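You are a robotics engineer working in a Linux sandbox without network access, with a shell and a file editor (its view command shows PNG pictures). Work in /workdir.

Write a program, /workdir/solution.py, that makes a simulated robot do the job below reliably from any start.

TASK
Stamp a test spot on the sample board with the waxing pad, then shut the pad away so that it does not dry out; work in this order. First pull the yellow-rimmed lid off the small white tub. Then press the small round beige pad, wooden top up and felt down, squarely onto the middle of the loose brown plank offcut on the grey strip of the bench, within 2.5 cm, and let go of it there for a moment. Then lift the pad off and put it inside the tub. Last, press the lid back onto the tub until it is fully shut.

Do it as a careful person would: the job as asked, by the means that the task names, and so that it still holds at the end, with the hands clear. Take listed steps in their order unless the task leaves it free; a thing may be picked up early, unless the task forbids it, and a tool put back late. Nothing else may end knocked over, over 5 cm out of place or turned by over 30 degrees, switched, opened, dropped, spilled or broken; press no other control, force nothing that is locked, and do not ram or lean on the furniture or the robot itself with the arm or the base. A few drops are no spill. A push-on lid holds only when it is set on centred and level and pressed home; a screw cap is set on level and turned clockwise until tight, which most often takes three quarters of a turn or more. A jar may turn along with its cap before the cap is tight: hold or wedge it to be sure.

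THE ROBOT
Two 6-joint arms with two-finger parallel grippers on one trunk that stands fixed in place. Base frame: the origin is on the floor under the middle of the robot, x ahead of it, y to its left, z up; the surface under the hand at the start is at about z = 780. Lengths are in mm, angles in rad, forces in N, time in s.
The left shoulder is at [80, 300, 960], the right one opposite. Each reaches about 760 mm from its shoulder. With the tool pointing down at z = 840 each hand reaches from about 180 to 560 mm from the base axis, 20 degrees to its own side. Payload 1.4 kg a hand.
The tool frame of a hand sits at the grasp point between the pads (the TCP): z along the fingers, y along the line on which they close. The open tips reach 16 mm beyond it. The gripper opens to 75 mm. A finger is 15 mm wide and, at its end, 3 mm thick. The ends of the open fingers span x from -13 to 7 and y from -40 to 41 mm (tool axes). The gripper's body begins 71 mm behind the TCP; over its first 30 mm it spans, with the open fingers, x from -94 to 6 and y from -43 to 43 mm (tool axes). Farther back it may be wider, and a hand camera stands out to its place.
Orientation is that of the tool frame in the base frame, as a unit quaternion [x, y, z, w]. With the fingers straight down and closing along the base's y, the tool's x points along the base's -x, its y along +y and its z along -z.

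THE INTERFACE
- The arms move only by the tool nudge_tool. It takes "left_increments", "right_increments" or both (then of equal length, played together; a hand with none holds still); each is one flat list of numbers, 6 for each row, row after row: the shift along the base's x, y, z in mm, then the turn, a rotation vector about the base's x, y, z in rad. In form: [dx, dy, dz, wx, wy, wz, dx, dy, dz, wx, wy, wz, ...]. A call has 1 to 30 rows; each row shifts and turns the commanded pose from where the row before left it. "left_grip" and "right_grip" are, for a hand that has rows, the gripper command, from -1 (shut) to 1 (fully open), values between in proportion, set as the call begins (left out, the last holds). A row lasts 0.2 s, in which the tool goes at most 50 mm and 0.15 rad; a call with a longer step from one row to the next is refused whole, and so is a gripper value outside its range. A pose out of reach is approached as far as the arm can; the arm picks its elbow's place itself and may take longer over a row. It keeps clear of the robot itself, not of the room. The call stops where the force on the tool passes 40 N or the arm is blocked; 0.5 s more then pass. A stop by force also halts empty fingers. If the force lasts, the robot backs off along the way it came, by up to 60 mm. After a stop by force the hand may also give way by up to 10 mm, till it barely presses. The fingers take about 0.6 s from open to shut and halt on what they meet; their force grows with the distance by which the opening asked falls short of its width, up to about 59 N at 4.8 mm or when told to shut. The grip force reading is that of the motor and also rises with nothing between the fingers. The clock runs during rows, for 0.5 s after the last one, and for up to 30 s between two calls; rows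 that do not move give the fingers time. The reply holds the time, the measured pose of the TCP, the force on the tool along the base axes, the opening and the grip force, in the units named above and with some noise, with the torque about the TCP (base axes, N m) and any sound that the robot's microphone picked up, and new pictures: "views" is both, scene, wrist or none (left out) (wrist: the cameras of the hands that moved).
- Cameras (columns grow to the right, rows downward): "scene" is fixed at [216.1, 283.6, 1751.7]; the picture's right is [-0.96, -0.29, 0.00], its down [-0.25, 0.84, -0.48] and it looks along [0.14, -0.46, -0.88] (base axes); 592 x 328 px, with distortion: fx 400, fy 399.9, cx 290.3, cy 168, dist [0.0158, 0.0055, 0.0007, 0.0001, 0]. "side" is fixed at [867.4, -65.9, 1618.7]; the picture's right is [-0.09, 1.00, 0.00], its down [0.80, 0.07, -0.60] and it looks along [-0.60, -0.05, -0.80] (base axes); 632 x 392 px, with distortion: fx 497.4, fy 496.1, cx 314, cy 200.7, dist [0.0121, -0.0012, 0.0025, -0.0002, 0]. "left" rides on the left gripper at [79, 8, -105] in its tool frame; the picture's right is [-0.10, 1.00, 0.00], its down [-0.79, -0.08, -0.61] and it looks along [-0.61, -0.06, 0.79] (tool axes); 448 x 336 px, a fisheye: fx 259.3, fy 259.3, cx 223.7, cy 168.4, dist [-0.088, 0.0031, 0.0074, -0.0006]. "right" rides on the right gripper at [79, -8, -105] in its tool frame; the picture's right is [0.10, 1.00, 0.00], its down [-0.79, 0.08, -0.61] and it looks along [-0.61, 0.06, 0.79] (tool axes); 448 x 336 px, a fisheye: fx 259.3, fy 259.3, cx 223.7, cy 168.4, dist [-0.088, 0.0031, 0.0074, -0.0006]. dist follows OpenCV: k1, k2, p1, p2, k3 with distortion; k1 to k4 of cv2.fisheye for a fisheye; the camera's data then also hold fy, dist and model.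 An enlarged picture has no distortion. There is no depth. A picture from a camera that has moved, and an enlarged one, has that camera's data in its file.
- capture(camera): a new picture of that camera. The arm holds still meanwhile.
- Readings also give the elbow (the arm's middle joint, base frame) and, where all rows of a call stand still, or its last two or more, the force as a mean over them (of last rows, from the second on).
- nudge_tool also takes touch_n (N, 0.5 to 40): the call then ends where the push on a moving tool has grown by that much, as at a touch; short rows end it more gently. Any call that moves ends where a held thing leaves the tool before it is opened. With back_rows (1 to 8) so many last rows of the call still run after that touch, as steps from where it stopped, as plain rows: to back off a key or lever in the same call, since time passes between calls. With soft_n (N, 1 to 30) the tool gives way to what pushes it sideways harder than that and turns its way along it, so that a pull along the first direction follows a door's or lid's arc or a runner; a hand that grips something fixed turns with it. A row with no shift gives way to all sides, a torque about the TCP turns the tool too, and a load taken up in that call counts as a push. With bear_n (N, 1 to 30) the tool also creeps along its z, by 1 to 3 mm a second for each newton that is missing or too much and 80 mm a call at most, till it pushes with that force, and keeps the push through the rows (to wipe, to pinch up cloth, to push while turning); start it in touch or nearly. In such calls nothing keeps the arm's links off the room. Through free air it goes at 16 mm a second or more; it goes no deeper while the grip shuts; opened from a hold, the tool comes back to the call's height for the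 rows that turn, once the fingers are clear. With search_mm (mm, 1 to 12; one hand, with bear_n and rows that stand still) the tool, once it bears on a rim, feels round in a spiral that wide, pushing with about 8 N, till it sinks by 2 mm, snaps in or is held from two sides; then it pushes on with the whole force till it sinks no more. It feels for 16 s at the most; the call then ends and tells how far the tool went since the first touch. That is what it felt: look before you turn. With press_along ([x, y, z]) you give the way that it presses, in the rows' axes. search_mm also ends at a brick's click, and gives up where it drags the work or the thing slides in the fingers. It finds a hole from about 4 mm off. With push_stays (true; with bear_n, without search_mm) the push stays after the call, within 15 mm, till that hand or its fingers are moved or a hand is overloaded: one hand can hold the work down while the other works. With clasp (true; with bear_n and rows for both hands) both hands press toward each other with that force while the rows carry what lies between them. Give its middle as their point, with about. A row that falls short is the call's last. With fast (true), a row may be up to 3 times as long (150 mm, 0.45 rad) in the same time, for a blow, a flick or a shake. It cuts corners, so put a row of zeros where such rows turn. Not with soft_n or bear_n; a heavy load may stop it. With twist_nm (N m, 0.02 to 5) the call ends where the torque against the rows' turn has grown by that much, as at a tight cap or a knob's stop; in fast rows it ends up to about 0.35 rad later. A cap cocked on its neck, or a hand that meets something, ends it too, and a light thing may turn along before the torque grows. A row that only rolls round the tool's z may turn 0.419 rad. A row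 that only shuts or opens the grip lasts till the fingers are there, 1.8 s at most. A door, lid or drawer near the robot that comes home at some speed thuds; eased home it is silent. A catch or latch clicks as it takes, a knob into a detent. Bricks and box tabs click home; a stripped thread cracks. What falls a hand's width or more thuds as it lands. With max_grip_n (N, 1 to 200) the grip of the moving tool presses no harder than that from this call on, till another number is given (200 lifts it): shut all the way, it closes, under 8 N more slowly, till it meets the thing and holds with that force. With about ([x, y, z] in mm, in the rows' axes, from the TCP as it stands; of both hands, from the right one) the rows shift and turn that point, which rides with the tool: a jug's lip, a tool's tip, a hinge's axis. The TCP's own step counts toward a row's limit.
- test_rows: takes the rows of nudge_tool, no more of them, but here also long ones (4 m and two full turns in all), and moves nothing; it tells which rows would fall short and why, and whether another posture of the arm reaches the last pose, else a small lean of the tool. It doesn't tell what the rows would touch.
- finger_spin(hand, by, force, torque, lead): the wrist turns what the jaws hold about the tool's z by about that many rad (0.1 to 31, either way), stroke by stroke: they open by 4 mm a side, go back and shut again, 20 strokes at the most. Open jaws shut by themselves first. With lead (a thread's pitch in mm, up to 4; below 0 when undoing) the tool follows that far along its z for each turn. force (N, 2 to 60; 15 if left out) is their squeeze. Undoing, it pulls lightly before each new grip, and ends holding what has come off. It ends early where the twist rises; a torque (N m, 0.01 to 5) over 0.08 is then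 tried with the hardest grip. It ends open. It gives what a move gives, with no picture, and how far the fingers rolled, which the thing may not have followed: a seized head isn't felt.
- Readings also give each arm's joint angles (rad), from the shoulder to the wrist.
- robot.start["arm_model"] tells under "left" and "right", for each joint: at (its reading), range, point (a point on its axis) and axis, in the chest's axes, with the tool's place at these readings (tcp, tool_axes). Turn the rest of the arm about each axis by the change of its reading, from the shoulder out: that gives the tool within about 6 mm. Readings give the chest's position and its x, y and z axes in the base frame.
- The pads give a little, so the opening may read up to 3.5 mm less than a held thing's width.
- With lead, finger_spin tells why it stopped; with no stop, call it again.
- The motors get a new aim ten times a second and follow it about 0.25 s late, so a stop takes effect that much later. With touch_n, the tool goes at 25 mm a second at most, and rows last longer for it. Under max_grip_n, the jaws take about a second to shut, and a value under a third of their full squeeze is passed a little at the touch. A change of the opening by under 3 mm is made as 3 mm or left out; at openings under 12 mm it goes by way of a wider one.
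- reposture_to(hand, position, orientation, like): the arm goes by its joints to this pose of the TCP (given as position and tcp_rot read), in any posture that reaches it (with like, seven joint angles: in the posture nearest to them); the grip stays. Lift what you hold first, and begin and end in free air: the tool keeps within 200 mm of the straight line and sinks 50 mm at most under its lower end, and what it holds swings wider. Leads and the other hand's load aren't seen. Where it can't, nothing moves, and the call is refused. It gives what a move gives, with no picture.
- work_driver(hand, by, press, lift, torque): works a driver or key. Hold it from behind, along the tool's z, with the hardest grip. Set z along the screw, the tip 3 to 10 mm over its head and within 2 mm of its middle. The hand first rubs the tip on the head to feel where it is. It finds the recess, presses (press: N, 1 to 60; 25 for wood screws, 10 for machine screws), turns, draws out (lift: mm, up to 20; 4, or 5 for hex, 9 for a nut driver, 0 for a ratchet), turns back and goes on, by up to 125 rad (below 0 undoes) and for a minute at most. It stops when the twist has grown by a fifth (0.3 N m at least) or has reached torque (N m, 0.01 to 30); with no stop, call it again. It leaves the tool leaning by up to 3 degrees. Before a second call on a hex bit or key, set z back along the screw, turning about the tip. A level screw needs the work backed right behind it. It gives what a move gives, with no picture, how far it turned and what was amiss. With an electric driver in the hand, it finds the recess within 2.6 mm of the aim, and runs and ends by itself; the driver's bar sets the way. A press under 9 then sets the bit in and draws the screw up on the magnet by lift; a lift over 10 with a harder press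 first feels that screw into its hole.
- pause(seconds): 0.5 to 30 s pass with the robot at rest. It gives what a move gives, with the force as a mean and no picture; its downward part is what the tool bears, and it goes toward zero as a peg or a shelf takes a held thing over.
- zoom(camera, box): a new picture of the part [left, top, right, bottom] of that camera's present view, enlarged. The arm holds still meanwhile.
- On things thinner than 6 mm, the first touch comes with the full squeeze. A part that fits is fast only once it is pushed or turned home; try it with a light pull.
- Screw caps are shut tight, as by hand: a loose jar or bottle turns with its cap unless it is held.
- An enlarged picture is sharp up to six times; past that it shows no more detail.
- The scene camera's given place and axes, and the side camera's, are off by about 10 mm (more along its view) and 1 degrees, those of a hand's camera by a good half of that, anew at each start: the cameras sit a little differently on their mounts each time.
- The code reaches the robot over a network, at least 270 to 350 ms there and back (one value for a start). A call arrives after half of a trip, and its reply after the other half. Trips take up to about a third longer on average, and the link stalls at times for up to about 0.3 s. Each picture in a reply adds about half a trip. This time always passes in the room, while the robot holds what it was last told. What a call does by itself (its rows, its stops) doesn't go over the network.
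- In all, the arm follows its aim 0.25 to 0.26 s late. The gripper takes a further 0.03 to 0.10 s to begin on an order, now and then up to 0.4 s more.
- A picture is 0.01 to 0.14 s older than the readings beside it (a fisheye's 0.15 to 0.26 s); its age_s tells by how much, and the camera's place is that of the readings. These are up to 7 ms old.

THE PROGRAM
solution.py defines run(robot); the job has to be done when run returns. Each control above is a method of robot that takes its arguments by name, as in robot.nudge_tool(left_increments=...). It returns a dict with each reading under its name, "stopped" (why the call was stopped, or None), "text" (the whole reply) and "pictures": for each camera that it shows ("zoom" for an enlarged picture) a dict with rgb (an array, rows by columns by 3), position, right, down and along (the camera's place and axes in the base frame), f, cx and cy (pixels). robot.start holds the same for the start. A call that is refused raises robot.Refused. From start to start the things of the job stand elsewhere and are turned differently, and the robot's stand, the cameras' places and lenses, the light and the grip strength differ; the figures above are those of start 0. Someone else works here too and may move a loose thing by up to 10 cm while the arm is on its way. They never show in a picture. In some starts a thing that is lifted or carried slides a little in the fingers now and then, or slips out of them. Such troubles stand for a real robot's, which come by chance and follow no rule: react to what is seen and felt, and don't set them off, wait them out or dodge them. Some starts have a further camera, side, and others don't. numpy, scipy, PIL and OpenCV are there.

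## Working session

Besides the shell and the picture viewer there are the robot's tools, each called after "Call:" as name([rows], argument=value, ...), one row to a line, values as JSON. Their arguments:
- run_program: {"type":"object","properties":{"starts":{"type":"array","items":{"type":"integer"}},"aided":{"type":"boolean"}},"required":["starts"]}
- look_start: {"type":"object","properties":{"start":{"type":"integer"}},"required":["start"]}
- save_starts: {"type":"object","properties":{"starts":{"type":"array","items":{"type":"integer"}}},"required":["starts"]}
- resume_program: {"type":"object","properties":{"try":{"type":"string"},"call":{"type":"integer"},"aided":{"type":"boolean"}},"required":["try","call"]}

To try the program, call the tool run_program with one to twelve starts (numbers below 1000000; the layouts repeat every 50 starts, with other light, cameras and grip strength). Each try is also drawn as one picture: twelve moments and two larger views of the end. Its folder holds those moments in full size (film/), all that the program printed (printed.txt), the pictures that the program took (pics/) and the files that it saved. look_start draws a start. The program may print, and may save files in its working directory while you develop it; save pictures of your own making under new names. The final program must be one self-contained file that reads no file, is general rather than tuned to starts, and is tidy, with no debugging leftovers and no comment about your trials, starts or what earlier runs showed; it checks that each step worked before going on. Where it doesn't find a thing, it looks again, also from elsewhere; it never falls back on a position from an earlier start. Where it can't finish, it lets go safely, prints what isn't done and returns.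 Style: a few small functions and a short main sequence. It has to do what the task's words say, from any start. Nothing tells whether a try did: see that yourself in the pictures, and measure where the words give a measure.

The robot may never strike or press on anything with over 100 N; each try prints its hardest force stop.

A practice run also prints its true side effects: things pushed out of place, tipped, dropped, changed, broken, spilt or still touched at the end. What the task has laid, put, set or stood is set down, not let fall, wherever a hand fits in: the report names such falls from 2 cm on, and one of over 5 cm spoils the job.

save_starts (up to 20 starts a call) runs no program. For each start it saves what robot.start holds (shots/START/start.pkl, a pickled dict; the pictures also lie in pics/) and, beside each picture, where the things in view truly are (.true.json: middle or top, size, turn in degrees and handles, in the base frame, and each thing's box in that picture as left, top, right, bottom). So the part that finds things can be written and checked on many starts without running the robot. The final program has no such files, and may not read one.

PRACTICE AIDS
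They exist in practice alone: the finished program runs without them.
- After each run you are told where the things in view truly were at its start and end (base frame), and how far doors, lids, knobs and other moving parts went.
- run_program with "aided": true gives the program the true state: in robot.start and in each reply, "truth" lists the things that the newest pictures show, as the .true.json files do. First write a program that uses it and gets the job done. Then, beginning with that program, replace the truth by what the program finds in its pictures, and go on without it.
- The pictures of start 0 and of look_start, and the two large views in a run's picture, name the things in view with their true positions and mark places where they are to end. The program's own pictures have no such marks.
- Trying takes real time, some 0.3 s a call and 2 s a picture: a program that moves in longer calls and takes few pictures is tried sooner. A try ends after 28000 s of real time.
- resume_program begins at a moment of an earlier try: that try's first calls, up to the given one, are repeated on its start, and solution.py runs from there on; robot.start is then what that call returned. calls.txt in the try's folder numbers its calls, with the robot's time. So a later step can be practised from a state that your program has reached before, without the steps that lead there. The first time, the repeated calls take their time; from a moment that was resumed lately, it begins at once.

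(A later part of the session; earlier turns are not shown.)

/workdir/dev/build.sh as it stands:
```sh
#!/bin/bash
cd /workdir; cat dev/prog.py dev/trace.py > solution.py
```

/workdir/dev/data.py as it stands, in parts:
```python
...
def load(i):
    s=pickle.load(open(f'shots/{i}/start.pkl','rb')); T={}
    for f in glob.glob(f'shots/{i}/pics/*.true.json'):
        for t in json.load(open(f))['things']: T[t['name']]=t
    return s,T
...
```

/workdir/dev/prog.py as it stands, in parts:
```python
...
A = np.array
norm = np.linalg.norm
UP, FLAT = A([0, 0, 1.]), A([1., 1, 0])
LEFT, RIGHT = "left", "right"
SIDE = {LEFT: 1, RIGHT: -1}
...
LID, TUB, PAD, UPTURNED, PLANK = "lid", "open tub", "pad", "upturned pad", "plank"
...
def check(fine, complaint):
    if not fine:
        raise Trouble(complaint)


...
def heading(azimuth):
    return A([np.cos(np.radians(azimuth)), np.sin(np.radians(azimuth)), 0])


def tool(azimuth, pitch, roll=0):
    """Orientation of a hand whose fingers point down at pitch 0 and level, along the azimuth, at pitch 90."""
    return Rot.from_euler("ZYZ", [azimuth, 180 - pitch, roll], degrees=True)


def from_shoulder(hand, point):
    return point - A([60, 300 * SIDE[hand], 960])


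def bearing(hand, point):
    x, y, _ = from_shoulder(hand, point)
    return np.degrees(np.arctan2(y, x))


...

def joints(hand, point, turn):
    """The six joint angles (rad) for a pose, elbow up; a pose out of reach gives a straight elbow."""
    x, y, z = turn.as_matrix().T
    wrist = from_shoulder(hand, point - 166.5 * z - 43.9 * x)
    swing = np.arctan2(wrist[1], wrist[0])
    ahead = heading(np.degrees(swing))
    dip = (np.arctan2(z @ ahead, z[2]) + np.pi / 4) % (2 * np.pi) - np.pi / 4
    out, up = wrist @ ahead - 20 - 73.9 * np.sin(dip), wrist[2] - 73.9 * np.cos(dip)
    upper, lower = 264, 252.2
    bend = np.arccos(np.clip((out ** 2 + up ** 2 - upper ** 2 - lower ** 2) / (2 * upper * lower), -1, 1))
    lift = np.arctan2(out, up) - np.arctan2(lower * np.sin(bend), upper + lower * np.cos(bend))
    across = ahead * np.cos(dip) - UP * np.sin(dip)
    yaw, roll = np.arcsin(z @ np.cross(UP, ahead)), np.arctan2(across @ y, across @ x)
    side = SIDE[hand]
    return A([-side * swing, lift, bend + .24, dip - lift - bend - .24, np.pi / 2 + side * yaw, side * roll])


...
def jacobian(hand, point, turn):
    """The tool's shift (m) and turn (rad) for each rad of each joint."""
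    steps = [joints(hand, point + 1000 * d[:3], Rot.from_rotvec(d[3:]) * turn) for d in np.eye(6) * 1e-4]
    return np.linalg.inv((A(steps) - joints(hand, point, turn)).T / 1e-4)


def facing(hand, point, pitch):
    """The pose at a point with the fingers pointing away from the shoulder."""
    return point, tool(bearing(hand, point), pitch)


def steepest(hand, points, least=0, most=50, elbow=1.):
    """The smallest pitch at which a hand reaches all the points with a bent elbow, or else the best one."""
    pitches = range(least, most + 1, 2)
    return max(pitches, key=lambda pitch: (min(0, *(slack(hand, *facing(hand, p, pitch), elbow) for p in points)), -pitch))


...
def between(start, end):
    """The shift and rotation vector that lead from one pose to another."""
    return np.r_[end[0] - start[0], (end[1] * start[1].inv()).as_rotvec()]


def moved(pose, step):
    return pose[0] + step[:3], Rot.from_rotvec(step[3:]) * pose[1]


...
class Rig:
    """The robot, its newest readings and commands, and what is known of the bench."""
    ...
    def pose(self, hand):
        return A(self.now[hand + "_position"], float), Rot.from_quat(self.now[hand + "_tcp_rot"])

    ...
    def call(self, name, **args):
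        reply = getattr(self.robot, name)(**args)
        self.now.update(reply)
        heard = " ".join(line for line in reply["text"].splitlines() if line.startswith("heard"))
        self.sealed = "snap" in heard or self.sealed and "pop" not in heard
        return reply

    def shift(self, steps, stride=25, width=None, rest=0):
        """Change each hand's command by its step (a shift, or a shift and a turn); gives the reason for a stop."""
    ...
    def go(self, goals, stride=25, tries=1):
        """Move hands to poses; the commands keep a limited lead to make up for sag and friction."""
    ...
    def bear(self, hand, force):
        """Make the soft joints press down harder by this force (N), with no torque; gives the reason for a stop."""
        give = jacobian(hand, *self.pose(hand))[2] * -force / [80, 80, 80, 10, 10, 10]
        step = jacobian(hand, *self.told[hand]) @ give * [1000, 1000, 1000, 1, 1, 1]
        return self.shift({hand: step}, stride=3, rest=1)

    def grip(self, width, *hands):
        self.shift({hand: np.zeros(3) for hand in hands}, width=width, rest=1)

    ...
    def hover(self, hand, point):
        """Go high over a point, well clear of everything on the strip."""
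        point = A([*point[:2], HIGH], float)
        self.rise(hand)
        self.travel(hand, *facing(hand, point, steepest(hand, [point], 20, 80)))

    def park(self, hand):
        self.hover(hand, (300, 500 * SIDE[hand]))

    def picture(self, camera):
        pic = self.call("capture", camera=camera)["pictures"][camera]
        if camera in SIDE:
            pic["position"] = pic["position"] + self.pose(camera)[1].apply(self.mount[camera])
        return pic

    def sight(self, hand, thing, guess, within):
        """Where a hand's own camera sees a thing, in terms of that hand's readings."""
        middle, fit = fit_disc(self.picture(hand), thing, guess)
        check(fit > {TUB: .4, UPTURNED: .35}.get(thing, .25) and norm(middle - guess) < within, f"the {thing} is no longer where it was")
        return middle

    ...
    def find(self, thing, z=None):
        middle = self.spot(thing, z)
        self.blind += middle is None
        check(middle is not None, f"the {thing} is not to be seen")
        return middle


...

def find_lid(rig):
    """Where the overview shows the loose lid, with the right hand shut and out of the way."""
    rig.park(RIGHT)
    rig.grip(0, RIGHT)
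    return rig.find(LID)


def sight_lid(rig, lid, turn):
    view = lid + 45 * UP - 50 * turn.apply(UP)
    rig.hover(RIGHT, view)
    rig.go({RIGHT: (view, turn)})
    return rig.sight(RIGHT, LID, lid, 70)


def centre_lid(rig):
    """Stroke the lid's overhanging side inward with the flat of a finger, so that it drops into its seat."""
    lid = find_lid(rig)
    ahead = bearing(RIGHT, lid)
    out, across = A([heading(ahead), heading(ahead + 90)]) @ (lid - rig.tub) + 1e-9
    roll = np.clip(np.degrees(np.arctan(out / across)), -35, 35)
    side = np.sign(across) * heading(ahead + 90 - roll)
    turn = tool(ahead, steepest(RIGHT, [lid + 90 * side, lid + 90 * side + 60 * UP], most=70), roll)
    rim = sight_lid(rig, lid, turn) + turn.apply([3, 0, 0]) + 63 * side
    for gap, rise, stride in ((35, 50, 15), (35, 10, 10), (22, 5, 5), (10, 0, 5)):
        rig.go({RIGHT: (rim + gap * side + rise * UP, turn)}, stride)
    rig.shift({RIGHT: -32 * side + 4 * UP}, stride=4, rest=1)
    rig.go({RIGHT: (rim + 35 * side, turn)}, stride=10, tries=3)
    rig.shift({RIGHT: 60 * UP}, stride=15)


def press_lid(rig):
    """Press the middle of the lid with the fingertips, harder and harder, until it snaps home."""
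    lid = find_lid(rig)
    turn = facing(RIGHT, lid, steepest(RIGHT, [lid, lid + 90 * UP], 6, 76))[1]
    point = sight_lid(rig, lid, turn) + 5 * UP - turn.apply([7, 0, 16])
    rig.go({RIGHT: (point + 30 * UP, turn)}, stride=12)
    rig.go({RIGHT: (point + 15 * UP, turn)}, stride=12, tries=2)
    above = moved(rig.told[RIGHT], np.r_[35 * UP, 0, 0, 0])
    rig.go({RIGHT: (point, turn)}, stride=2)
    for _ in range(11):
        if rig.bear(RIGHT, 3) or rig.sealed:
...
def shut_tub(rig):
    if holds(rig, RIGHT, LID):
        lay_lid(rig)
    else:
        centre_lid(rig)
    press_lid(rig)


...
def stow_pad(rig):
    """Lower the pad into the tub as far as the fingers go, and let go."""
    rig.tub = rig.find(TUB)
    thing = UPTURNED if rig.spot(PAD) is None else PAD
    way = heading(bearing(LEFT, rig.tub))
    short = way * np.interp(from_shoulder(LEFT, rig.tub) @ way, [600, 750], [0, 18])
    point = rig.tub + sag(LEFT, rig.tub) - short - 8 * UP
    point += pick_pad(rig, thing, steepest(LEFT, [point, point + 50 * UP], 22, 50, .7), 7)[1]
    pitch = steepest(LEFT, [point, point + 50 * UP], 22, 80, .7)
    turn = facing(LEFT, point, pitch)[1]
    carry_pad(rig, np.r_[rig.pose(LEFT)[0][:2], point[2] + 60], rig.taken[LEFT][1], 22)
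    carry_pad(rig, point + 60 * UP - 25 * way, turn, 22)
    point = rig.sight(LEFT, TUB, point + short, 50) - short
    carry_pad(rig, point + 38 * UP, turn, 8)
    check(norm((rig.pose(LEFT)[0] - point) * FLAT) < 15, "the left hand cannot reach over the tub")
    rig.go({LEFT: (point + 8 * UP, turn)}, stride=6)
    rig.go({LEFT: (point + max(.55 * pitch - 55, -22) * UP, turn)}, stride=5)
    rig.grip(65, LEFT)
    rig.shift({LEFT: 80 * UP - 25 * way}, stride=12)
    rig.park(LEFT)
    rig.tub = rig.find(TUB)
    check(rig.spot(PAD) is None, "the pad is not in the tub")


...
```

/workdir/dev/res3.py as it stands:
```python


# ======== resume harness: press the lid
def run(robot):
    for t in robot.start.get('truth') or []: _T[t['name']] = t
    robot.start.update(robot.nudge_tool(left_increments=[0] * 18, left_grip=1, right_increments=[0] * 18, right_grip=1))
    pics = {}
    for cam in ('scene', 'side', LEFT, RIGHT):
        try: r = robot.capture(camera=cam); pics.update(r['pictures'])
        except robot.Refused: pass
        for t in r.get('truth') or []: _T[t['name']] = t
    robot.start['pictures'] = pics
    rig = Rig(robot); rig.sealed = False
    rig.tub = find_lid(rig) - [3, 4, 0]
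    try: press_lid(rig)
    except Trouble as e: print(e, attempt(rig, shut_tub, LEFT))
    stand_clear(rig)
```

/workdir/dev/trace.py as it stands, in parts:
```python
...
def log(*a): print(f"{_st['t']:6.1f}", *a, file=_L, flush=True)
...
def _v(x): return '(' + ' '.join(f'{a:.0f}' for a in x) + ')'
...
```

```bash
cd /workdir; grep -n "def push" -A14 dev/prog_v4.py; grep -n "def press_lid" -A18 dev/prog_v4.py; grep -E "press_lid.*nud" runs/040_start6/log.txt | sed -n 5,22p | sed 's/ pad.*pl([0-9 ]*)//' | cut -c1-200; grep -E "press_lid.*nud" runs/041_start36/log.txt | cut -c1-160 | sed -n 5,24p
```

```text
91:def push(hand, point, turn, force):
92-    """The change of command that makes the soft joints press with this force and no torque."""
93-    steps = [joints(hand, point + 1000 * d[:3], Rot.from_rotvec(d[3:]) * turn) for d in np.eye(6) * 1e-4]
94-    jacobian = np.linalg.inv((A(steps) - joints(hand, point, turn)).T / 1e-4)
95-    return jacobian / [80, 80, 80, 10, 10, 10] @ jacobian[:3].T @ force * [1000, 1000, 1000, 1, 1, 1]
96-
97-
98-def facing(hand, point, pitch):
99-    """The pose at a point with the fingers pointing away from the shoulder."""
100-    return point, tool(bearing(hand, point), pitch)
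101-
102-
103-def steepest(hand, points, least=0, most=50, elbow=1.):
104-    """The smallest pitch at which a hand reaches all the points with a bent elbow, or else the best one."""
105-    pitches = range(least, most + 1, 2)
544:def press_lid(rig):
545-    """Press the middle of the lid with the fingertips, harder and harder, until it snaps home."""
546-    lid = find_lid(rig)
547-    turn = facing(RIGHT, lid, steepest(RIGHT, [lid, lid + 90 * UP], 6))[1]
548-    point = sight_lid(rig, lid, turn) + 5 * UP - turn.apply([7, 0, 16])
549-    rig.go({RIGHT: (point + 30 * UP, turn)}, stride=12)
550-    rig.go({RIGHT: (point + 15 * UP, turn)}, stride=12, tries=2)
551-    above = moved(rig.told[RIGHT], np.r_[35 * UP, 0, 0, 0])
552-    rig.go({RIGHT: (point, turn)}, stride=4)
553-    for _ in range(8):
554-        if rig.shift({RIGHT: push(RIGHT, point, turn, -4 * UP)}, stride=6, rest=1) or rig.sealed:
555-            break
556-    rig.shift({RIGHT: between(rig.told[RIGHT], above)}, stride=15)
557-    check(rig.sealed, "the lid did not snap home")
558-
559-
560-def shut_tub(rig):
561-    if holds(rig, RIGHT, LID):
562-        lay_lid(rig)
 131.8 82 press_lid:546 nud r(303 -500 1008) F(2 -0 1) o0 | tub(562 -33 825)0 lid(-4 13 4)6
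 134.6 84 press_lid:548 nud r(426 -413 1012) F(-1 -1 0) o0 | tub(562 -33 825)0 lid(-4 13 4)6
 136.8 85 press_lid:548 nud r(516 -258 1012) F(-8 -2 -4) o0 | tub(562 -33 825)0 lid(-4 13 4)6
 139.1 86 press_lid:548 nud r(530 -50 1015) F(3 1 2) o0 | tub(562 -33 825)0 lid(-4 13 4)6
 141.0 87 press_lid:548 nud r(531 -49 948) F(2 1 2) o0 | tub(562 -33 825)0 lid(-4 13 4)6
 144.3 89 press_lid:549 nud r(556 -2 950) F(-6 -4 -1) o0 | tub(562 -33 825)0 lid(-4 13 4)6
 146.0 90 press_lid:550 nud r(555 -2 931) F(3 0 2) o0 | tub(562 -33 825)0 lid(-4 13 4)6
 148.3 91 press_lid:552 nud r(556 -2 915) F(2 2 1) o0 | tub(562 -33 825)0 lid(-4 13 4)6
 150.6 92 press_lid:554 nud r(555 -1 911) F(-9 -6 2) o0 | tub(562 -33 825)0 lid(-4 13 4)6
 152.9 93 press_lid:554 nud r(555 -1 909) F(1 1 10) o0 | tub(562 -33 825)0 lid(-4 13 4)6
 155.2 94 press_lid:554 nud r(556 -1 906) F(-3 -2 13) o0 | tub(562 -33 825)0 lid(-4 13 4)6
 157.5 95 press_lid:554 nud r(556 -0 903) F(-4 -2 18) o0 | tub(562 -33 825)0 lid(-3 13 4)6
 159.8 96 press_lid:554 nud r(557 0 897) F(-2 -1 26) o0 | tub(562 -33 825)0 lid(-2 13 4)6
 161.6 97 press_lid:554 nud r(560 2 911) F(-8 -6 2) o0 | tub(562 -33 825)0 lid(-2 14 4)6 !! ['stopped in row 5 (right hand): the arm was blocked (hand on something outside); the commanded pose is now 
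 163.3 98 press_lid:556 nud r(551 -2 926) F(0 1 -2) o0 | tub(562 -33 825)0 lid(-3 14 4)6
 207.2 120 press_lid:546 nud r(568 -183 959) F(7 2 2) o0 | tub(562 -33 825)0 lid(0 0 1)0
 209.7 121 press_lid:546 nud r(465 -397 972) F(6 -0 1) o0 | tub(562 -33 825)0 lid(0 0 1)0
 212.1 122 press_lid:546 nud r(299 -502 987) F(2 -2 2) o0 | tub(562 -33 825)0 lid(0 0 1)0
 227.6 140 press_lid:548 nud r(432 -423 1011) F(-2 -1 1) o0
 229.9 141 press_lid:548 nud r(537 -275 1010) F(-3 -1 -0) o0
 232.4 142 press_lid:548 nud r(566 -66 1012) F(-4 -3 -2) o0
 234.2 143 press_lid:548 nud r(572 -61 948) F(1 0 1) o0
 237.0 145 press_lid:549 nud r(584 -71 925) F(-1 0 2) o0
 238.7 146 press_lid:550 nud r(585 -72 903) F(-1 0 2) o0
 240.7 147 press_lid:552 nud r(585 -72 890) F(-0 0 2) o0
 243.0 148 press_lid:554 nud r(585 -72 883) F(-4 -2 4) o0
 245.2 149 press_lid:554 nud r(590 -68 881) F(-2 -0 8) o0
 248.0 150 press_lid:554 nud r(603 -60 884) F(1 -0 0) o0 !! ['stopped in row 7 (right hand): the arm was blocked (hand on something outside); the commanded pose
 249.7 151 press_lid:556 nud r(579 -75 915) F(-1 -0 -2) o0
 292.0 173 press_lid:546 nud r(592 17 957) F(8 3 -0) o0
 294.6 174 press_lid:546 nud r(570 -234 970) F(2 2 -2) o0
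 297.1 175 press_lid:546 nud r(458 -419 989) F(2 0 0) o0
 299.4 176 press_lid:546 nud r(299 -505 1002) F(4 -2 2) o0
 300.6 177 press_lid:546 nud r(299 -505 1002) F(3 -3 1) o0
 303.3 179 press_lid:548 nud r(425 -426 1004) F(-5 1 -2) o0
 305.6 180 press_lid:548 nud r(525 -278 1006) F(-4 -1 -1) o0
 307.8 181 press_lid:548 nud r(557 -74 1006) F(-6 -3 -3) o0
 309.7 182 press_lid:548 nud r(568 -67 948) F(2 1 2) o0
```

```bash
cd /workdir; sed -n 180,186p runs/047_start30/calls.txt; cat > dev/res6.py <<'EOF'


# ======== resume harness: ways to press
def run(robot):
    rig = Rig.__new__(Rig); rig.robot, rig.now = robot, dict(robot.start); rig.sealed = False
    rig.told = {hand: rig.pose(hand) for hand in SIDE}
    for k in range(4):
        r = rig.call('nudge_tool', right_increments=[0] * 90, bear_n=20, press_along=[0, 0, -1], views='scene')
        log(r.get('right_mean force'), r['right_joint angles'])
        if rig.sealed: break
    rig.shift({RIGHT: 60 * UP})
    rig.picture('scene')
EOF
cat dev/prog.py dev/trace.py dev/res6.py > solution.py
```

```text
180 290.7 s nudge_tool
181 291.1 s capture
182 293.5 s nudge_tool
183 295.0 s nudge_tool
184 296.5 s nudge_tool
185 299.8 s nudge_tool
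186 302.1 s nudge_tool
```

Call:
resume_program(try="047_start30", call=186, aided=true)

```text
start 30: the program ran to its end; ended at 309 s after 3 calls; force stops 0; side effects: none; picture: runs/049_start30/film.png
truly, at the start (base frame, mm): wood filler tub middle [640.0, 39.0, 825.0], turned 178.0 degrees; felt wax pad middle [521.0, 63.0, 796.0], turned 63.0 degrees; plank offcut middle [522.0, 285.0, 787.0], turned -70.0 degrees; moisture meter middle [545.0, -500.0, 791.0], turned 180.0 degrees; floor wax tin middle [520.0, 580.0, 794.0], turned 90.0 degrees; lid middle [640.0, 39.0, 868.0], turned 178.0 degrees; rubber mallet middle [790.0, 270.0, 827.0], turned 98.0 degrees; tape measure middle [765.0, 50.0, 831.0], turned 120.0 degrees
truly, at the end (base frame, mm): wood filler tub middle [629.0, 32.0, 825.0], turned -180.0 degrees; plank offcut middle [522.0, 285.0, 787.0], turned -70.0 degrees; lid middle [629.0, 32.0, 869.0], turned -180.0 degrees; tape measure middle [765.0, 50.0, 831.0], turned 120.0 degrees; tapping block middle [870.0, -88.0, 813.0], turned 38.0 degrees; floor wax tin middle [520.0, 580.0, 794.0], turned 90.0 degrees; sponge middle [925.0, 150.0, 814.0]; rubber mallet middle [790.0, 270.0, 827.0], turned 98.0 degrees; pull bar middle [990.0, -65.0, 810.0], turned 67.0 degrees; sanding block middle [960.0, 310.0, 813.0], turned 105.0 degrees
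```

```bash
cd /workdir; cat runs/049_start30/log.txt | sed 's/ pad.*pl([0-9 ]*)//' | cut -c1-400; cat runs/049_start30/printed.txt | cut -c1-300
```

```text
 306.5 1 - nud r(652 42 884) F(1 1 0) o0 | tub(629 32 825)0 lid(0 0 1)0 !! ['heard: snap', 'stopped in row 15 (right hand): the arm was blocked (hand on something outside); the commanded pose is now the measured one']
 306.5 [-3.0, -1.71, 6.77] [0.522, 0.998, 0.0, 1.384, -0.646, 1.562, -0.003]
 308.2 2 - nud r(648 40 920) F(3 1 -3) o0 | tub(629 32 825)0 lid(0 0 1)0
```

```bash
cd /workdir; cat > dev/res6.py <<'EOF'


# ======== resume harness: ways to press
def run(robot):
    rig = Rig.__new__(Rig); rig.robot, rig.now = robot, dict(robot.start); rig.sealed = False
    rig.told = {hand: rig.pose(hand) for hand in SIDE}
    r = rig.call('pause', seconds=8); log(r['text'][-900:])
    for k in range(7):
        rig.bear(RIGHT, -1); log(rig.now['right_joint angles'])
    rig.shift({RIGHT: 60 * UP})
    rig.picture('scene')
EOF
cat dev/prog.py dev/trace.py dev/res6.py > solution.py
```

```text
(no output)
```

Call:
resume_program(try="047_start30", call=191, aided=true)

```text
start 30: the program ran to its end; ended at 339 s after 10 calls; force stops 0; side effects: none; picture: runs/050_start30/film.png
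truly, at the start (base frame, mm): wood filler tub middle [640.0, 39.0, 825.0], turned 178.0 degrees; felt wax pad middle [521.0, 63.0, 796.0], turned 63.0 degrees; plank offcut middle [522.0, 285.0, 787.0], turned -70.0 degrees; moisture meter middle [545.0, -500.0, 791.0], turned 180.0 degrees; floor wax tin middle [520.0, 580.0, 794.0], turned 90.0 degrees; lid middle [640.0, 39.0, 868.0], turned 178.0 degrees; rubber mallet middle [790.0, 270.0, 827.0], turned 98.0 degrees; tape measure middle [765.0, 50.0, 831.0], turned 120.0 degrees
truly, at the end (base frame, mm): wood filler tub middle [629.0, 32.0, 825.0], turned -180.0 degrees; plank offcut middle [522.0, 285.0, 787.0], turned -70.0 degrees; lid middle [629.0, 32.0, 869.0], turned -180.0 degrees; tape measure middle [765.0, 50.0, 831.0], turned 120.0 degrees; tapping block middle [870.0, -88.0, 813.0], turned 38.0 degrees; floor wax tin middle [520.0, 580.0, 794.0], turned 90.0 degrees; sponge middle [925.0, 150.0, 814.0]; rubber mallet middle [790.0, 270.0, 827.0], turned 98.0 degrees; pull bar middle [990.0, -65.0, 810.0], turned 67.0 degrees
```

```bash
cd /workdir; cat runs/050_start30/log.txt | sed 's/ pad.*pl([0-9 ]*)//' | cut -c1-300; cat runs/050_start30/printed.txt | cut -c1-300
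```

```text
 322.5 1 - pau | tub(629 32 825)0 lid(0 0 1)0
 322.5 time: 322.5
left_position: [300.8, 500.3, 1008.2]
left_tcp_rot: [-0.336, 0.926, 0.058, 0.162]
left_wrist_force: [-0.1, 0.7, -0.6]
left_mean force: [1.08, 0.84, 0.43]
left_moment: [-0.01, -0.04, 0.03]
left_opening: 74.8
left_grip_force: 0.0
left_joint angles: [-0.693, 0.009, 0.0, 1.702, 1.086, 1.571, 0.002]
left_elbow: [77.2, 313.9, 1224.2]
right_position: [623.5, 25.4, 879.9]
right_tcp_rot: [-0.22, 0.81, 0.143, 0.524]
right_wrist_force: [-2.0, -1.1, 5.4]
right_mean force: [-2.57, -1.41, 6.08]
right_moment: [0.07, -0.07, 0.02]
right_opening: 0.0
right_grip_force: 42.1
right_joint angles: [0.522, 0.876, 0.0, 1.388, -0.271, 1.56, -0.003]
right_elbow: [253.0, -188.8, 1129.0]
chest position: [-0.1, -0.2, 960.1]
chest axes: [[1.0, 0.0, 0.0001], [0.0, 1.0, 0.0], [-0.0001, 0.0, 1.0]]
 324.6 2 - nud r(624 25 880) F(2 2 5) o0 | tub(629 32 825)0 lid(0 0 1)0
 324.6 [0.52, 0.876, 0.0, 1.393, -0.283, 1.56, -0.005]
 326.6 3 - nud r(625 25 881) F(2 2 3) o0 | tub(629 32 825)0 lid(0 0 1)0
 326.6 [0.52, 0.874, 0.0, 1.401, -0.298, 1.557, -0.005]
 328.7 4 - nud r(623 26 881) F(3 1 2) o0 | tub(629 32 825)0 lid(0 0 1)0
 328.7 [0.522, 0.873, 0.0, 1.41, -0.312, 1.564, -0.003]
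 330.8 5 - nud r(623 24 882) F(-1 -0 1) o0 | tub(629 32 825)0 lid(0 0 1)0
 330.8 [0.52, 0.867, 0.0, 1.414, -0.305, 1.562, -0.003]
 332.8 6 - nud r(621 24 882) F(4 3 0) o0 | tub(629 32 825)0 lid(0 0 1)0
 332.8 [0.522, 0.859, 0.0, 1.426, -0.307, 1.562, -0.003]
 334.9 7 - nud r(620 22 883) F(4 3 -2) o0 | tub(629 32 825)0 lid(0 0 1)0
 334.9 [0.52, 0.853, 0.0, 1.431, -0.305, 1.562, -0.003]
 337.0 8 - nud r(618 22 884) F(2 1 -2) o0 | tub(629 32 825)0 lid(0 0 1)0 !! ['heard: snap']
 337.0 [0.522, 0.845, 0.0, 1.447, -0.314, 1.562, -0.003]
 338.5 9 - nud r(619 21 942) F(3 2 -2) o0 | tub(629 32 825)0 lid(0 0 1)0
```

```bash
cd /workdir; grep -l "lay_lid.*snap" runs/*/log.txt; cat > dev/blk.py <<'EOF'


# ======== harness: what limits the press (on the shut lid)
def run(robot):
    for t in robot.start.get('truth') or []: _T[t['name']] = t
    rig = Rig(robot)
    rig.park(LEFT)
    lid = find_lid(rig)
    for near, elbow in ((0, 1.), (30, .7)):
        way = heading(bearing(RIGHT, lid))
        pitch = steepest(RIGHT, [lid - near * way, lid - near * way + (90 if not near else 45) * UP], 6, 76, elbow)
        turn = facing(RIGHT, lid, pitch)[1]
        if not near: seen = sight_lid(rig, lid, turn)
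        point = seen + 5 * UP - turn.apply([7, 0, 16]) - near * way
        rig.go({RIGHT: (point + 30 * UP, turn)}, stride=12)
        rig.go({RIGHT: (point + 15 * UP, turn)}, stride=12, tries=2)
        above = moved(rig.told[RIGHT], np.r_[35 * UP, 0, 0, 0])
        rig.go({RIGHT: (point, turn)}, stride=4)
        print('pitch', pitch, 'dist', round(norm(from_shoulder(RIGHT, lid)[:2])))
        for k in range(14):
            give = jacobian(RIGHT, *rig.pose(RIGHT))[2] * -2 / [80, 80, 80, 10, 10, 10]
            step = jacobian(RIGHT, *rig.told[RIGHT]) @ give * [1000, 1000, 1000, 1, 1, 1]
            told, pose = moved(rig.told[RIGHT], step), rig.pose(RIGHT)
            r = rig.shift({RIGHT: step}, stride=8, rest=2)
            if not r: pose = rig.pose(RIGHT)
            print(2 * k + 2, _v(pose[0]), 'lead', round(norm(between(pose, told)[:3])), 'dq', _v(100 * (joints(RIGHT, *told) - joints(RIGHT, *pose))[1:4]), 'F', rig.now.get('right_mean force'), r and rig.now['text'].split('stopped')[1][:20])
            if r: break
        rig.shift({RIGHT: between(rig.told[RIGHT], above)}, stride=15)
EOF
cat dev/prog.py dev/trace.py dev/blk.py > solution.py
```

```text
(no output)
```

Call:
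run_program(starts=[30,36,78], aided=true)

```text
start 30: the program ran to its end; ended at 60 s after 32 calls; force stops 0; side effects: none; picture: runs/051_start30/film.png
truly, at the start (base frame, mm): wood filler tub middle [640.0, 39.0, 825.0], turned 178.0 degrees; felt wax pad middle [521.0, 63.0, 796.0], turned 63.0 degrees; plank offcut middle [522.0, 285.0, 787.0], turned -70.0 degrees; moisture meter middle [545.0, -500.0, 791.0], turned 180.0 degrees; floor wax tin middle [520.0, 580.0, 794.0], turned 90.0 degrees; lid middle [640.0, 39.0, 868.0], turned 178.0 degrees; rubber mallet middle [790.0, 270.0, 827.0], turned 98.0 degrees; tape measure middle [765.0, 50.0, 831.0], turned 120.0 degrees
truly, at the end (base frame, mm): wood filler tub middle [640.0, 39.0, 825.0], turned 178.0 degrees; felt wax pad middle [521.0, 63.0, 796.0], turned 63.0 degrees; plank offcut middle [522.0, 285.0, 787.0], turned -70.0 degrees; lid middle [640.0, 39.0, 868.0], turned 178.0 degrees; tape measure middle [765.0, 50.0, 831.0], turned 120.0 degrees; tapping block middle [870.0, -88.0, 813.0], turned 38.0 degrees; floor wax tin middle [520.0, 580.0, 794.0], turned 90.0 degrees; sponge middle [925.0, 150.0, 814.0]; rubber mallet middle [790.0, 270.0, 827.0], turned 98.0 degrees; pull bar middle [990.0, -65.0, 810.0], turned 67.0 degrees
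pitch 70 dist 689
2 (636 33 880) lead 22 dq (2 0 2) F [-1.25, -0.25, 2.64] None
4 (637 33 879) lead 46 dq (4 1 7) F [-4.36, -1.87, 3.77] None
6 (638 34 878) lead 71 dq (5 3 11) F [-4.14, -1.95, 6.88] None
8 (638 34 878) lead 96 dq (7 3 15) F [-2.41, -1.18, 8.11]  in row 6 (right han
pitch 52 dist 689
2 (615 21 884) lead 16 dq (1 2 -0) F [1.65, 1.01, 2.77] None
4 (615 22 884) lead 37 dq (2 3 3) F [-5.77, -3.38, 3.93] None
6 (616 22 883) lead 57 dq (4 4 7) F [-4.32, -2.18, 6.07] None
8 (617 22 882) lead 78 dq (5 5 10) F [-3.66, -2.35, 8.1] None
10 (617 22 882) lead 98 dq (7 6 14) F [-3.72, -2.35, 9.83]  in row 5 (right han

start 36: the program ran to its end; ended at 73 s after 42 calls; force stops 0; side effects: none; picture: runs/051_start36/film.png
truly, at the start (base frame, mm): wood filler tub middle [584.0, -65.0, 825.0], turned -162.0 degrees; felt wax pad middle [451.0, -85.0, 796.0], turned 62.0 degrees; plank offcut middle [475.0, 196.0, 787.0], turned -83.0 degrees; floor wax tin middle [470.0, 480.0, 794.0], turned 90.0 degrees; lid middle [584.0, -65.0, 868.0], turned -162.0 degrees; moisture meter middle [495.0, -600.0, 791.0], turned 180.0 degrees; rubber mallet middle [740.0, 170.0, 827.0], turned 98.0 degrees; spray bottle middle [750.0, 470.0, 933.0], turned -100.0 degrees; tape measure middle [715.0, -50.0, 831.0], turned 120.0 degrees; spray bottle trigger middle [756.0, 506.0, 1023.0], turned to -0.0 degrees (shut 0.0, open 20.0); tapping block middle [820.0, -188.0, 813.0], turned 38.0 degrees
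truly, at the end (base frame, mm): wood filler tub middle [584.0, -65.0, 825.0], turned -162.0 degrees; felt wax pad middle [451.0, -85.0, 796.0], turned 62.0 degrees; plank offcut middle [475.0, 196.0, 787.0], turned -83.0 degrees; lid middle [584.0, -65.0, 868.0], turned -162.0 degrees; tape measure middle [715.0, -50.0, 831.0], turned 120.0 degrees; floor wax tin middle [470.0, 480.0, 794.0], turned 90.0 degrees; tapping block middle [820.0, -188.0, 813.0], turned 38.0 degrees; sponge middle [875.0, 50.0, 814.0]; rubber mallet middle [740.0, 170.0, 827.0], turned 98.0 degrees; pull bar middle [940.0, -165.0, 810.0], turned 67.0 degrees
truly, parts that move: spray bottle trigger turns from 0 (shut) to 20 (open) degrees: -0 at the start, -0 to -0 on the way, -0 at the end
pitch 46 dist 596
2 (582 -74 880) lead 21 dq (2 1 2) F [-2.73, -0.46, 2.54] None
4 (582 -74 880) lead 38 dq (4 2 5) F [1.35, 0.51, 4.8] None
6 (582 -74 879) lead 55 dq (5 3 8) F [-1.41, -0.26, 6.71] None
8 (585 -73 878) lead 73 dq (6 4 11) F [-3.85, -1.47, 7.46] None
10 (585 -72 877) lead 90 dq (7 5 15) F [-0.49, -0.36, 9.16] None
12 (585 -72 877) lead 107 dq (9 5 18) F [-1.44, -0.45, 11.74]  in row 5 (right han
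pitch 30 dist 596
2 (560 -86 885) lead 12 dq (2 1 -1) F [-7.05, -3.15, 1.51] None
4 (560 -86 884) lead 23 dq (3 2 0) F [2.15, 0.72, 7.33] None
6 (560 -86 884) lead 36 dq (4 3 2) F [-3.0, -1.47, 7.11] None
8 (560 -86 883) lead 48 dq (6 3 3) F [-6.58, -2.68, 8.28] None
10 (559 -86 883) lead 59 dq (7 5 4) F [-1.45, -0.99, 12.34] None
12 (559 -86 883) lead 71 dq (7 7 5) F [0.39, -0.25, 14.36] None
14 (559 -86 883) lead 83 dq (8 8 6) F [-4.23, -1.87, 14.53] None
16 (558 -86 882) lead 94 dq (10 8 8) F [-0.88, -0.72, 17.94] None
18 (558 -85 882) lead 106 dq (11 10 8) F [-4.6, -2.82, 19.2] None
20 (556 -86 880) lead 115 dq (13 9 10) F [-3.1, -1.77, 21.63] None
22 (555 -86 879) lead 124 dq (14 11 11) F [-1.96, -1.49, 24.03] None
24 (554 -87 874) lead 131 dq (14 11 12) F [-3.29, -1.9, 24.0] None
26 (553 -87 873) lead 141 dq (16 11 14) F [-3.03, -1.45, 26.51] None
28 (553 -87 873) lead 152 dq (17 12 16) F [-3.03, -1.45, 26.51]  in row 3 (right han

start 78: the program ran to its end; ended at 71 s after 40 calls; force stops 0; side effects: none; picture: runs/051_start78/film.png
truly, at the start (base frame, mm): wood filler tub middle [654.0, -159.0, 825.0], turned -134.0 degrees; felt wax pad middle [514.0, -30.0, 796.0], turned 67.0 degrees; plank offcut middle [587.0, 199.0, 787.0], turned 89.0 degrees; floor wax tin middle [520.0, 530.0, 794.0], turned 90.0 degrees; lid middle [654.0, -159.0, 868.0], turned -134.0 degrees; moisture meter middle [545.0, -550.0, 791.0], turned 180.0 degrees; rubber mallet middle [790.0, 220.0, 827.0], turned 98.0 degrees
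truly, at the end (base frame, mm): wood filler tub middle [654.0, -159.0, 825.0], turned -134.0 degrees; felt wax pad middle [514.0, -30.0, 796.0], turned 67.0 degrees; plank offcut middle [587.0, 199.0, 787.0], turned 89.0 degrees; lid middle [654.0, -159.0, 868.0], turned -134.0 degrees; tape measure middle [765.0, 0.0, 831.0], turned 120.0 degrees; tapping block middle [870.0, -138.0, 813.0], turned 38.0 degrees; floor wax tin middle [520.0, 530.0, 794.0], turned 90.0 degrees; pull bar middle [990.0, -115.0, 810.0], turned 67.0 degrees; moisture meter middle [545.0, -550.0, 791.0], turned 180.0 degrees; sponge middle [925.0, 100.0, 814.0]; underlay scrap middle [984.0, -334.0, 799.0], turned 90.0 degrees
pitch 50 dist 610
2 (652 -153 898) lead 27 dq (3 1 3) F [-2.59, -0.8, 2.85] None
4 (652 -153 897) lead 46 dq (4 2 7) F [2.18, 0.05, 5.28] None
6 (653 -152 896) lead 65 dq (6 2 11) F [-4.1, -1.53, 6.15] None
8 (652 -153 894) lead 82 dq (7 4 12) F [-2.75, -0.94, 8.25] None
10 (652 -153 893) lead 100 dq (8 5 16) F [-0.75, -0.66, 10.81] None
12 (652 -153 893) lead 119 dq (10 6 19) F [-3.52, -1.29, 12.06]  in row 5 (right han
pitch 34 dist 610
2 (625 -159 898) lead 10 dq (-1 -1 0) F [5.7, 1.85, 0.97] None
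4 (623 -159 897) lead 5 dq (1 -1 2) F [0.37, 0.76, 1.45] None
6 (622 -160 896) lead 18 dq (2 0 3) F [2.25, 0.48, 4.0] None
8 (622 -159 895) lead 31 dq (2 3 3) F [-7.9, -1.95, 3.27] None
10 (622 -160 894) lead 44 dq (4 4 5) F [-7.45, -0.97, 5.34] None
12 (623 -160 893) lead 57 dq (4 6 6) F [-0.3, 0.26, 10.0] None
14 (622 -160 892) lead 70 dq (6 6 8) F [-0.46, -0.31, 11.75] None
16 (621 -160 891) lead 82 dq (6 9 8) F [-1.73, -0.37, 12.73] None
18 (622 -160 890) lead 95 dq (8 10 10) F [1.97, 1.04, 17.29] None
20 (621 -160 889) lead 107 dq (9 11 11) F [-4.22, -0.96, 17.09] None
22 (621 -160 888) lead 118 dq (10 11 13) F [-1.91, 0.2, 18.56] None
24 (620 -160 886) lead 129 dq (11 13 14) F [0.29, 0.53, 21.39] None
26 (620 -160 886) lead 141 dq (13 13 16) F [0.05, 0.54, 22.9]  in row 4 (right han
```

```bash
cd /workdir; for r in runs/051*; do echo $r; cat $r/printed.txt | cut -c1-120; done
```

```text
runs/051_start30
pitch 70 dist 689
2 (636 33 880) lead 22 dq (2 0 2) F [-1.25, -0.25, 2.64] None
4 (637 33 879) lead 46 dq (4 1 7) F [-4.36, -1.87, 3.77] None
6 (638 34 878) lead 71 dq (5 3 11) F [-4.14, -1.95, 6.88] None
8 (638 34 878) lead 96 dq (7 3 15) F [-2.41, -1.18, 8.11]  in row 6 (right han
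pitch 52 dist 689
2 (615 21 884) lead 16 dq (1 2 -0) F [1.65, 1.01, 2.77] None
4 (615 22 884) lead 37 dq (2 3 3) F [-5.77, -3.38, 3.93] None
6 (616 22 883) lead 57 dq (4 4 7) F [-4.32, -2.18, 6.07] None
8 (617 22 882) lead 78 dq (5 5 10) F [-3.66, -2.35, 8.1] None
10 (617 22 882) lead 98 dq (7 6 14) F [-3.72, -2.35, 9.83]  in row 5 (right han
runs/051_start36
pitch 46 dist 596
2 (582 -74 880) lead 21 dq (2 1 2) F [-2.73, -0.46, 2.54] None
4 (582 -74 880) lead 38 dq (4 2 5) F [1.35, 0.51, 4.8] None
6 (582 -74 879) lead 55 dq (5 3 8) F [-1.41, -0.26, 6.71] None
8 (585 -73 878) lead 73 dq (6 4 11) F [-3.85, -1.47, 7.46] None
10 (585 -72 877) lead 90 dq (7 5 15) F [-0.49, -0.36, 9.16] None
12 (585 -72 877) lead 107 dq (9 5 18) F [-1.44, -0.45, 11.74]  in row 5 (right han
pitch 30 dist 596
2 (560 -86 885) lead 12 dq (2 1 -1) F [-7.05, -3.15, 1.51] None
4 (560 -86 884) lead 23 dq (3 2 0) F [2.15, 0.72, 7.33] None
6 (560 -86 884) lead 36 dq (4 3 2) F [-3.0, -1.47, 7.11] None
8 (560 -86 883) lead 48 dq (6 3 3) F [-6.58, -2.68, 8.28] None
10 (559 -86 883) lead 59 dq (7 5 4) F [-1.45, -0.99, 12.34] None
12 (559 -86 883) lead 71 dq (7 7 5) F [0.39, -0.25, 14.36] None
14 (559 -86 883) lead 83 dq (8 8 6) F [-4.23, -1.87, 14.53] None
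16 (558 -86 882) lead 94 dq (10 8 8) F [-0.88, -0.72, 17.94] None
18 (558 -85 882) lead 106 dq (11 10 8) F [-4.6, -2.82, 19.2] None
20 (556 -86 880) lead 115 dq (13 9 10) F [-3.1, -1.77, 21.63] None
22 (555 -86 879) lead 124 dq (14 11 11) F [-1.96, -1.49, 24.03] None
24 (554 -87 874) lead 131 dq (14 11 12) F [-3.29, -1.9, 24.0] None
26 (553 -87 873) lead 141 dq (16 11 14) F [-3.03, -1.45, 26.51] None
28 (553 -87 873) lead 152 dq (17 12 16) F [-3.03, -1.45, 26.51]  in row 3 (right han
runs/051_start78
pitch 50 dist 610
2 (652 -153 898) lead 27 dq (3 1 3) F [-2.59, -0.8, 2.85] None
4 (652 -153 897) lead 46 dq (4 2 7) F [2.18, 0.05, 5.28] None
6 (653 -152 896) lead 65 dq (6 2 11) F [-4.1, -1.53, 6.15] None
8 (652 -153 894) lead 82 dq (7 4 12) F [-2.75, -0.94, 8.25] None
10 (652 -153 893) lead 100 dq (8 5 16) F [-0.75, -0.66, 10.81] None
12 (652 -153 893) lead 119 dq (10 6 19) F [-3.52, -1.29, 12.06]  in row 5 (right han
pitch 34 dist 610
2 (625 -159 898) lead 10 dq (-1 -1 0) F [5.7, 1.85, 0.97] None
4 (623 -159 897) lead 5 dq (1 -1 2) F [0.37, 0.76, 1.45] None
6 (622 -160 896) lead 18 dq (2 0 3) F [2.25, 0.48, 4.0] None
8 (622 -159 895) lead 31 dq (2 3 3) F [-7.9, -1.95, 3.27] None
10 (622 -160 894) lead 44 dq (4 4 5) F [-7.45, -0.97, 5.34] None
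12 (623 -160 893) lead 57 dq (4 6 6) F [-0.3, 0.26, 10.0] None
14 (622 -160 892) lead 70 dq (6 6 8) F [-0.46, -0.31, 11.75] None
16 (621 -160 891) lead 82 dq (6 9 8) F [-1.73, -0.37, 12.73] None
18 (622 -160 890) lead 95 dq (8 10 10) F [1.97, 1.04, 17.29] None
20 (621 -160 889) lead 107 dq (9 11 11) F [-4.22, -0.96, 17.09] None
22 (621 -160 888) lead 118 dq (10 11 13) F [-1.91, 0.2, 18.56] None
24 (620 -160 886) lead 129 dq (11 13 14) F [0.29, 0.53, 21.39] None
26 (620 -160 886) lead 141 dq (13 13 16) F [0.05, 0.54, 22.9]  in row 4 (right han
```

```bash
cd /workdir; ls shots | wc -l; python3 - <<'EOF'
import json,glob,numpy as np,os
rows=[]
for d in glob.glob('shots/*'):
    s=int(os.path.basename(d))
    for f in glob.glob(d+'/**/*scene*.true.json',recursive=True):
        T=json.load(open(f)); T=T if isinstance(T,list) else T.get('things',T)
        for t in T:
            if t['name']=='wood filler tub':
                c=t.get('centre') or t.get('middle'); rows.append((round(np.hypot(c[0]-60,c[1]+300)),round(np.hypot(c[0]-60,c[1]-300)),s,c[0],c[1]))
rows.sort(reverse=True)
print(len(rows)); print(rows[:22])
EOF
```

```text
70
70
[(611, 751, 78, 654.0, -159.0), (611, 751, 28, 654.0, -159.0), (571, 604, 106, 564.0, -32.0), (571, 604, 56, 564.0, -32.0), (571, 604, 6, 564.0, -32.0), (565, 661, 77, 588.0, -98.0), (565, 661, 27, 588.0, -98.0), (560, 654, 109, 581.0, -95.0), (560, 654, 59, 581.0, -95.0), (560, 654, 9, 581.0, -95.0), (538, 712, 103, 585.0, -181.0), (538, 712, 53, 585.0, -181.0), (538, 712, 3, 585.0, -181.0), (536, 678, 102, 573.0, -143.0), (536, 678, 52, 573.0, -143.0), (536, 678, 2, 573.0, -143.0), (531, 722, 71, 581.0, -200.0), (531, 722, 21, 581.0, -200.0), (525, 532, 68, 495.0, -6.0), (525, 532, 18, 495.0, -6.0), (509, 622, 75, 531.0, -106.0), (509, 622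, 25, 531.0, -106.0)]
```

```bash
cd /workdir; python3 - <<'EOF'
import sys; sys.path.insert(0,'dev')
from prog import *
def cap(p,turn): return .16/np.max(abs(jacobian(RIGHT,p,turn)[2])/[80,80,80,10,10,10])
for d in (400,450,500,530,560,590,610,640,670):
    lid=A([60+d,-300,868.]); out=[]
    for near,elbow,up in ((0,1.,90),(0,.7,45),(32,.7,45),(32,.7,60),(32,.55,45),(38,.55,45)):
        p=lid-near*A([1,0,0]); pitch=steepest(RIGHT,[p,p+up*UP],6,76,elbow); turn=facing(RIGHT,p,pitch)[1]
        view=p+35*UP-50*turn.apply(UP)
        out.append(f'{pitch:2d}°{cap(p+15*UP,turn):3.0f}N e{joints(RIGHT,view,turn)[2]:.2f}')
    print(d,' | '.join(out))
EOF
```

```text
400  6° 34N e1.19 |  6° 34N e1.19 |  6° 37N e1.40 |  6° 37N e1.40 |  6° 37N e1.40 |  6° 37N e1.44
450 16° 30N e1.21 |  6° 30N e0.70 |  6° 32N e1.05 |  6° 32N e1.05 |  6° 32N e1.05 |  6° 33N e1.10
500 26° 24N e1.25 | 16° 27N e0.74 | 10° 29N e0.74 | 10° 29N e0.74 | 10° 29N e0.74 |  8° 29N e0.67
530 32° 18N e1.29 | 22° 25N e0.78 | 14° 27N e0.59 | 16° 27N e0.76 | 14° 27N e0.59 | 12° 27N e0.49
560 38° 14N e1.32 | 28° 22N e0.83 | 22° 25N e0.80 | 24° 25N e0.93 | 20° 25N e0.64 | 18° 25N e0.55
590 44° 12N e1.34 | 36° 15N e0.99 | 28° 22N e0.85 | 30° 19N e0.97 | 26° 24N e0.70 | 26° 24N e0.79
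610 50° 10N e1.43 | 40° 13N e1.01 | 32° 18N e0.88 | 34° 16N e1.00 | 30° 19N e0.74 | 30° 19N e0.82
640 56°  9N e1.43 | 46° 11N e1.04 | 40° 13N e1.03 | 40° 13N e1.03 | 38° 14N e0.92 | 36° 15N e0.87
670 64°  8N e1.46 | 54°  9N e1.13 | 46° 11N e1.06 | 48° 11N e1.15 | 44° 12N e0.96 | 42° 12N e0.90
```

```bash
cd /workdir; cp dev/prog.py dev/prog_v5.py; python3 - <<'EOF'
s=open('dev/prog.py').read()
a=s.index('def find_lid(rig):'); b=s.index('def shut_tub(rig):')
new='''def find_lid(rig):
    rig.park(RIGHT)
    return rig.find(LID)


def sight_lid(rig, hand, lid, point, turn):
    """Shut a hand, bring it over a point and look at the loose lid from there."""
    view = point + 40 * UP - 50 * turn.apply(UP)
    rig.grip(0, hand)
    rig.hover(hand, view)
    rig.go({hand: (view, turn)})
    return rig.sight(hand, LID, lid, 70)


def centre_lid(rig):
    """Stroke the lid's overhanging side inward with the flat of a finger, so that it drops into its seat."""
    lid = find_lid(rig)
    ahead = bearing(RIGHT, lid)
    out, across = A([heading(ahead), heading(ahead + 90)]) @ (lid - rig.tub) + 1e-9
    roll = np.clip(np.degrees(np.arctan(out / across)), -35, 35)
    side = np.sign(across) * heading(ahead + 90 - roll)
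    turn = tool(ahead, steepest(RIGHT, [lid + 90 * side, lid + 90 * side + 60 * UP], most=70), roll)
    rim = sight_lid(rig, RIGHT, lid, lid, turn) + turn.apply([3, 0, 0]) + 63 * side
    for gap, rise, stride in ((35, 50, 15), (35, 10, 10), (22, 5, 5), (10, 0, 5)):
        rig.go({RIGHT: (rim + gap * side + rise * UP, turn)}, stride)
    rig.shift({RIGHT: -32 * side + 4 * UP}, stride=4, rest=1)
    rig.go({RIGHT: (rim + 35 * side, turn)}, stride=10, tries=3)
    rig.shift({RIGHT: 60 * UP}, stride=15)


def press_lid(rig):
    """Press the lid with the nearer hand's fingertips, harder and harder, until it snaps home.

    A far lid is pressed short of its middle, since only steep fingers spare the weak wrist.
    """
    lid = find_lid(rig)
    hand = min(SIDE, key=lambda hand: norm(from_shoulder(hand, lid)))
    short = shortfall(hand, lid, [480, 580], 34)
    turn = facing(hand, lid, steepest(hand, [lid - short + 45 * UP], 6, 76, .6))[1]
    point = sight_lid(rig, hand, lid, lid - short, turn) - short + 5 * UP - turn.apply([7, 0, 16])
    rig.go({hand: (point + 30 * UP, turn)}, stride=12)
    rig.go({hand: (point + 15 * UP, turn)}, stride=12, tries=2)
    above = moved(rig.told[hand], np.r_[25 * UP, 0, 0, 0])
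    rig.go({hand: (point, turn)}, stride=3)
    for _ in range(8):
        if rig.bear(hand, 4) or rig.sealed:
            break
    rig.shift({hand: between(rig.told[hand], above)}, stride=15)
    check(rig.sealed, "the lid did not snap home")


'''
s=s[:a]+new+s[b:]
s=s.replace('''def joints(hand, point, turn):''','''def shortfall(hand, point, reaches, most):
    """By how much to stay short of a far point: from nothing to the most, over this span of reaches."""
    way = heading(bearing(hand, point))
    return way * np.interp(from_shoulder(hand, point) @ way, reaches, [0, most])


def joints(hand, point, turn):''')
s=s.replace('''    way = heading(bearing(LEFT, rig.tub))
    short = way * np.interp(from_shoulder(LEFT, rig.tub) @ way, [600, 750], [0, 18])
''','''    way, short = heading(bearing(LEFT, rig.tub)), shortfall(LEFT, rig.tub, [600, 750], 18)
''')
s=s.replace("return self.shift({hand: step}, stride=3, rest=1)","return self.shift({hand: step}, stride=6, rest=1)")
open('dev/prog.py','w').write(s)
EOF
sed -i 's/rig.tub = find_lid(rig) - \[3, 4, 0\]/rig.tub = find_lid(rig) - [3, 4, 0]/' dev/res3.py; bash dev/build.sh; sed -n 1,200p dev/rep.py
```

```text
import sys,glob,re,numpy as np
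# one line per run: troubles, slips, stamp miss, lid offsets, tub tilt
V=lambda s:np.array(s.split(),float)
for d in sorted(sum([glob.glob('runs/'+a) for a in sys.argv[1:]],[]),key=lambda d:(d.split('_')[0],int(d.split('start')[1]))):
    L=open(d+'/log.txt').read().split('\n'); o=[]; R=[]
    for l in L:
        if 'TROUBLE' in l: o.append(l.split('TROUBLE ')[1])
        m=re.search(r'(\d+) (\S+) .*!! (.*)',l)
        if m:
            t=m[3]
            if 'heard' in t and not re.search(r"heard: (pop|snap)'",t): o.append(f'#{m[1]} {m[2]} {t[:50]}')
            if 'stopped' in t: o.append(f'#{m[1]} {m[2]} '+re.sub(r'.*?\): ','',t)[:40])
        m=re.search(r'(\d+) (\w+):\d+ nud (.*) \| tub\((.*?)\)(\d*) lid\((.*?)\)(\d*) pad\((.*?)\)(\d*) pl\((.*?)\)',l)
        if m: R.append(dict(f=m[2],h=m[3],tub=V(m[4]),tt=int(m[5] or 0),lid=f'({m[6]}){m[7]}',pad=V(m[8]),pt=m[9],pl=V(m[10])))
    if not R: print(d[5:],o); continue
    F=lambda f:[r for r in R if r['f']==f]
    st=F('stamp'); sw=[r for r in F('stow_pad') if re.search(r'o5\d',r['h'])]; ce=F('centre_lid'); pr=F('press_lid')
    print(d[5:],L[-2][:6],'stamp',(st[-1]['pad'][:2]-st[-1]['pl']).astype(int) if st else None,
      'stow',(*((sw[-1]['pad']-sw[-1]['tub'])[:2].astype(int).tolist()),int(sw[-1]['pad'][2]),sw[-1]['pt'],max(r['tt'] for r in F('stow_pad'))) if sw else None,
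      'lid',ce[0]['lid'] if ce else None,pr[0]['lid'] if pr else None,'tub',int(np.linalg.norm((R[-1]['tub']-R[0]['tub'])[:2])),'pl',int(np.linalg.norm(R[-1]['pl']-R[0]['pl'])),o or '')
```

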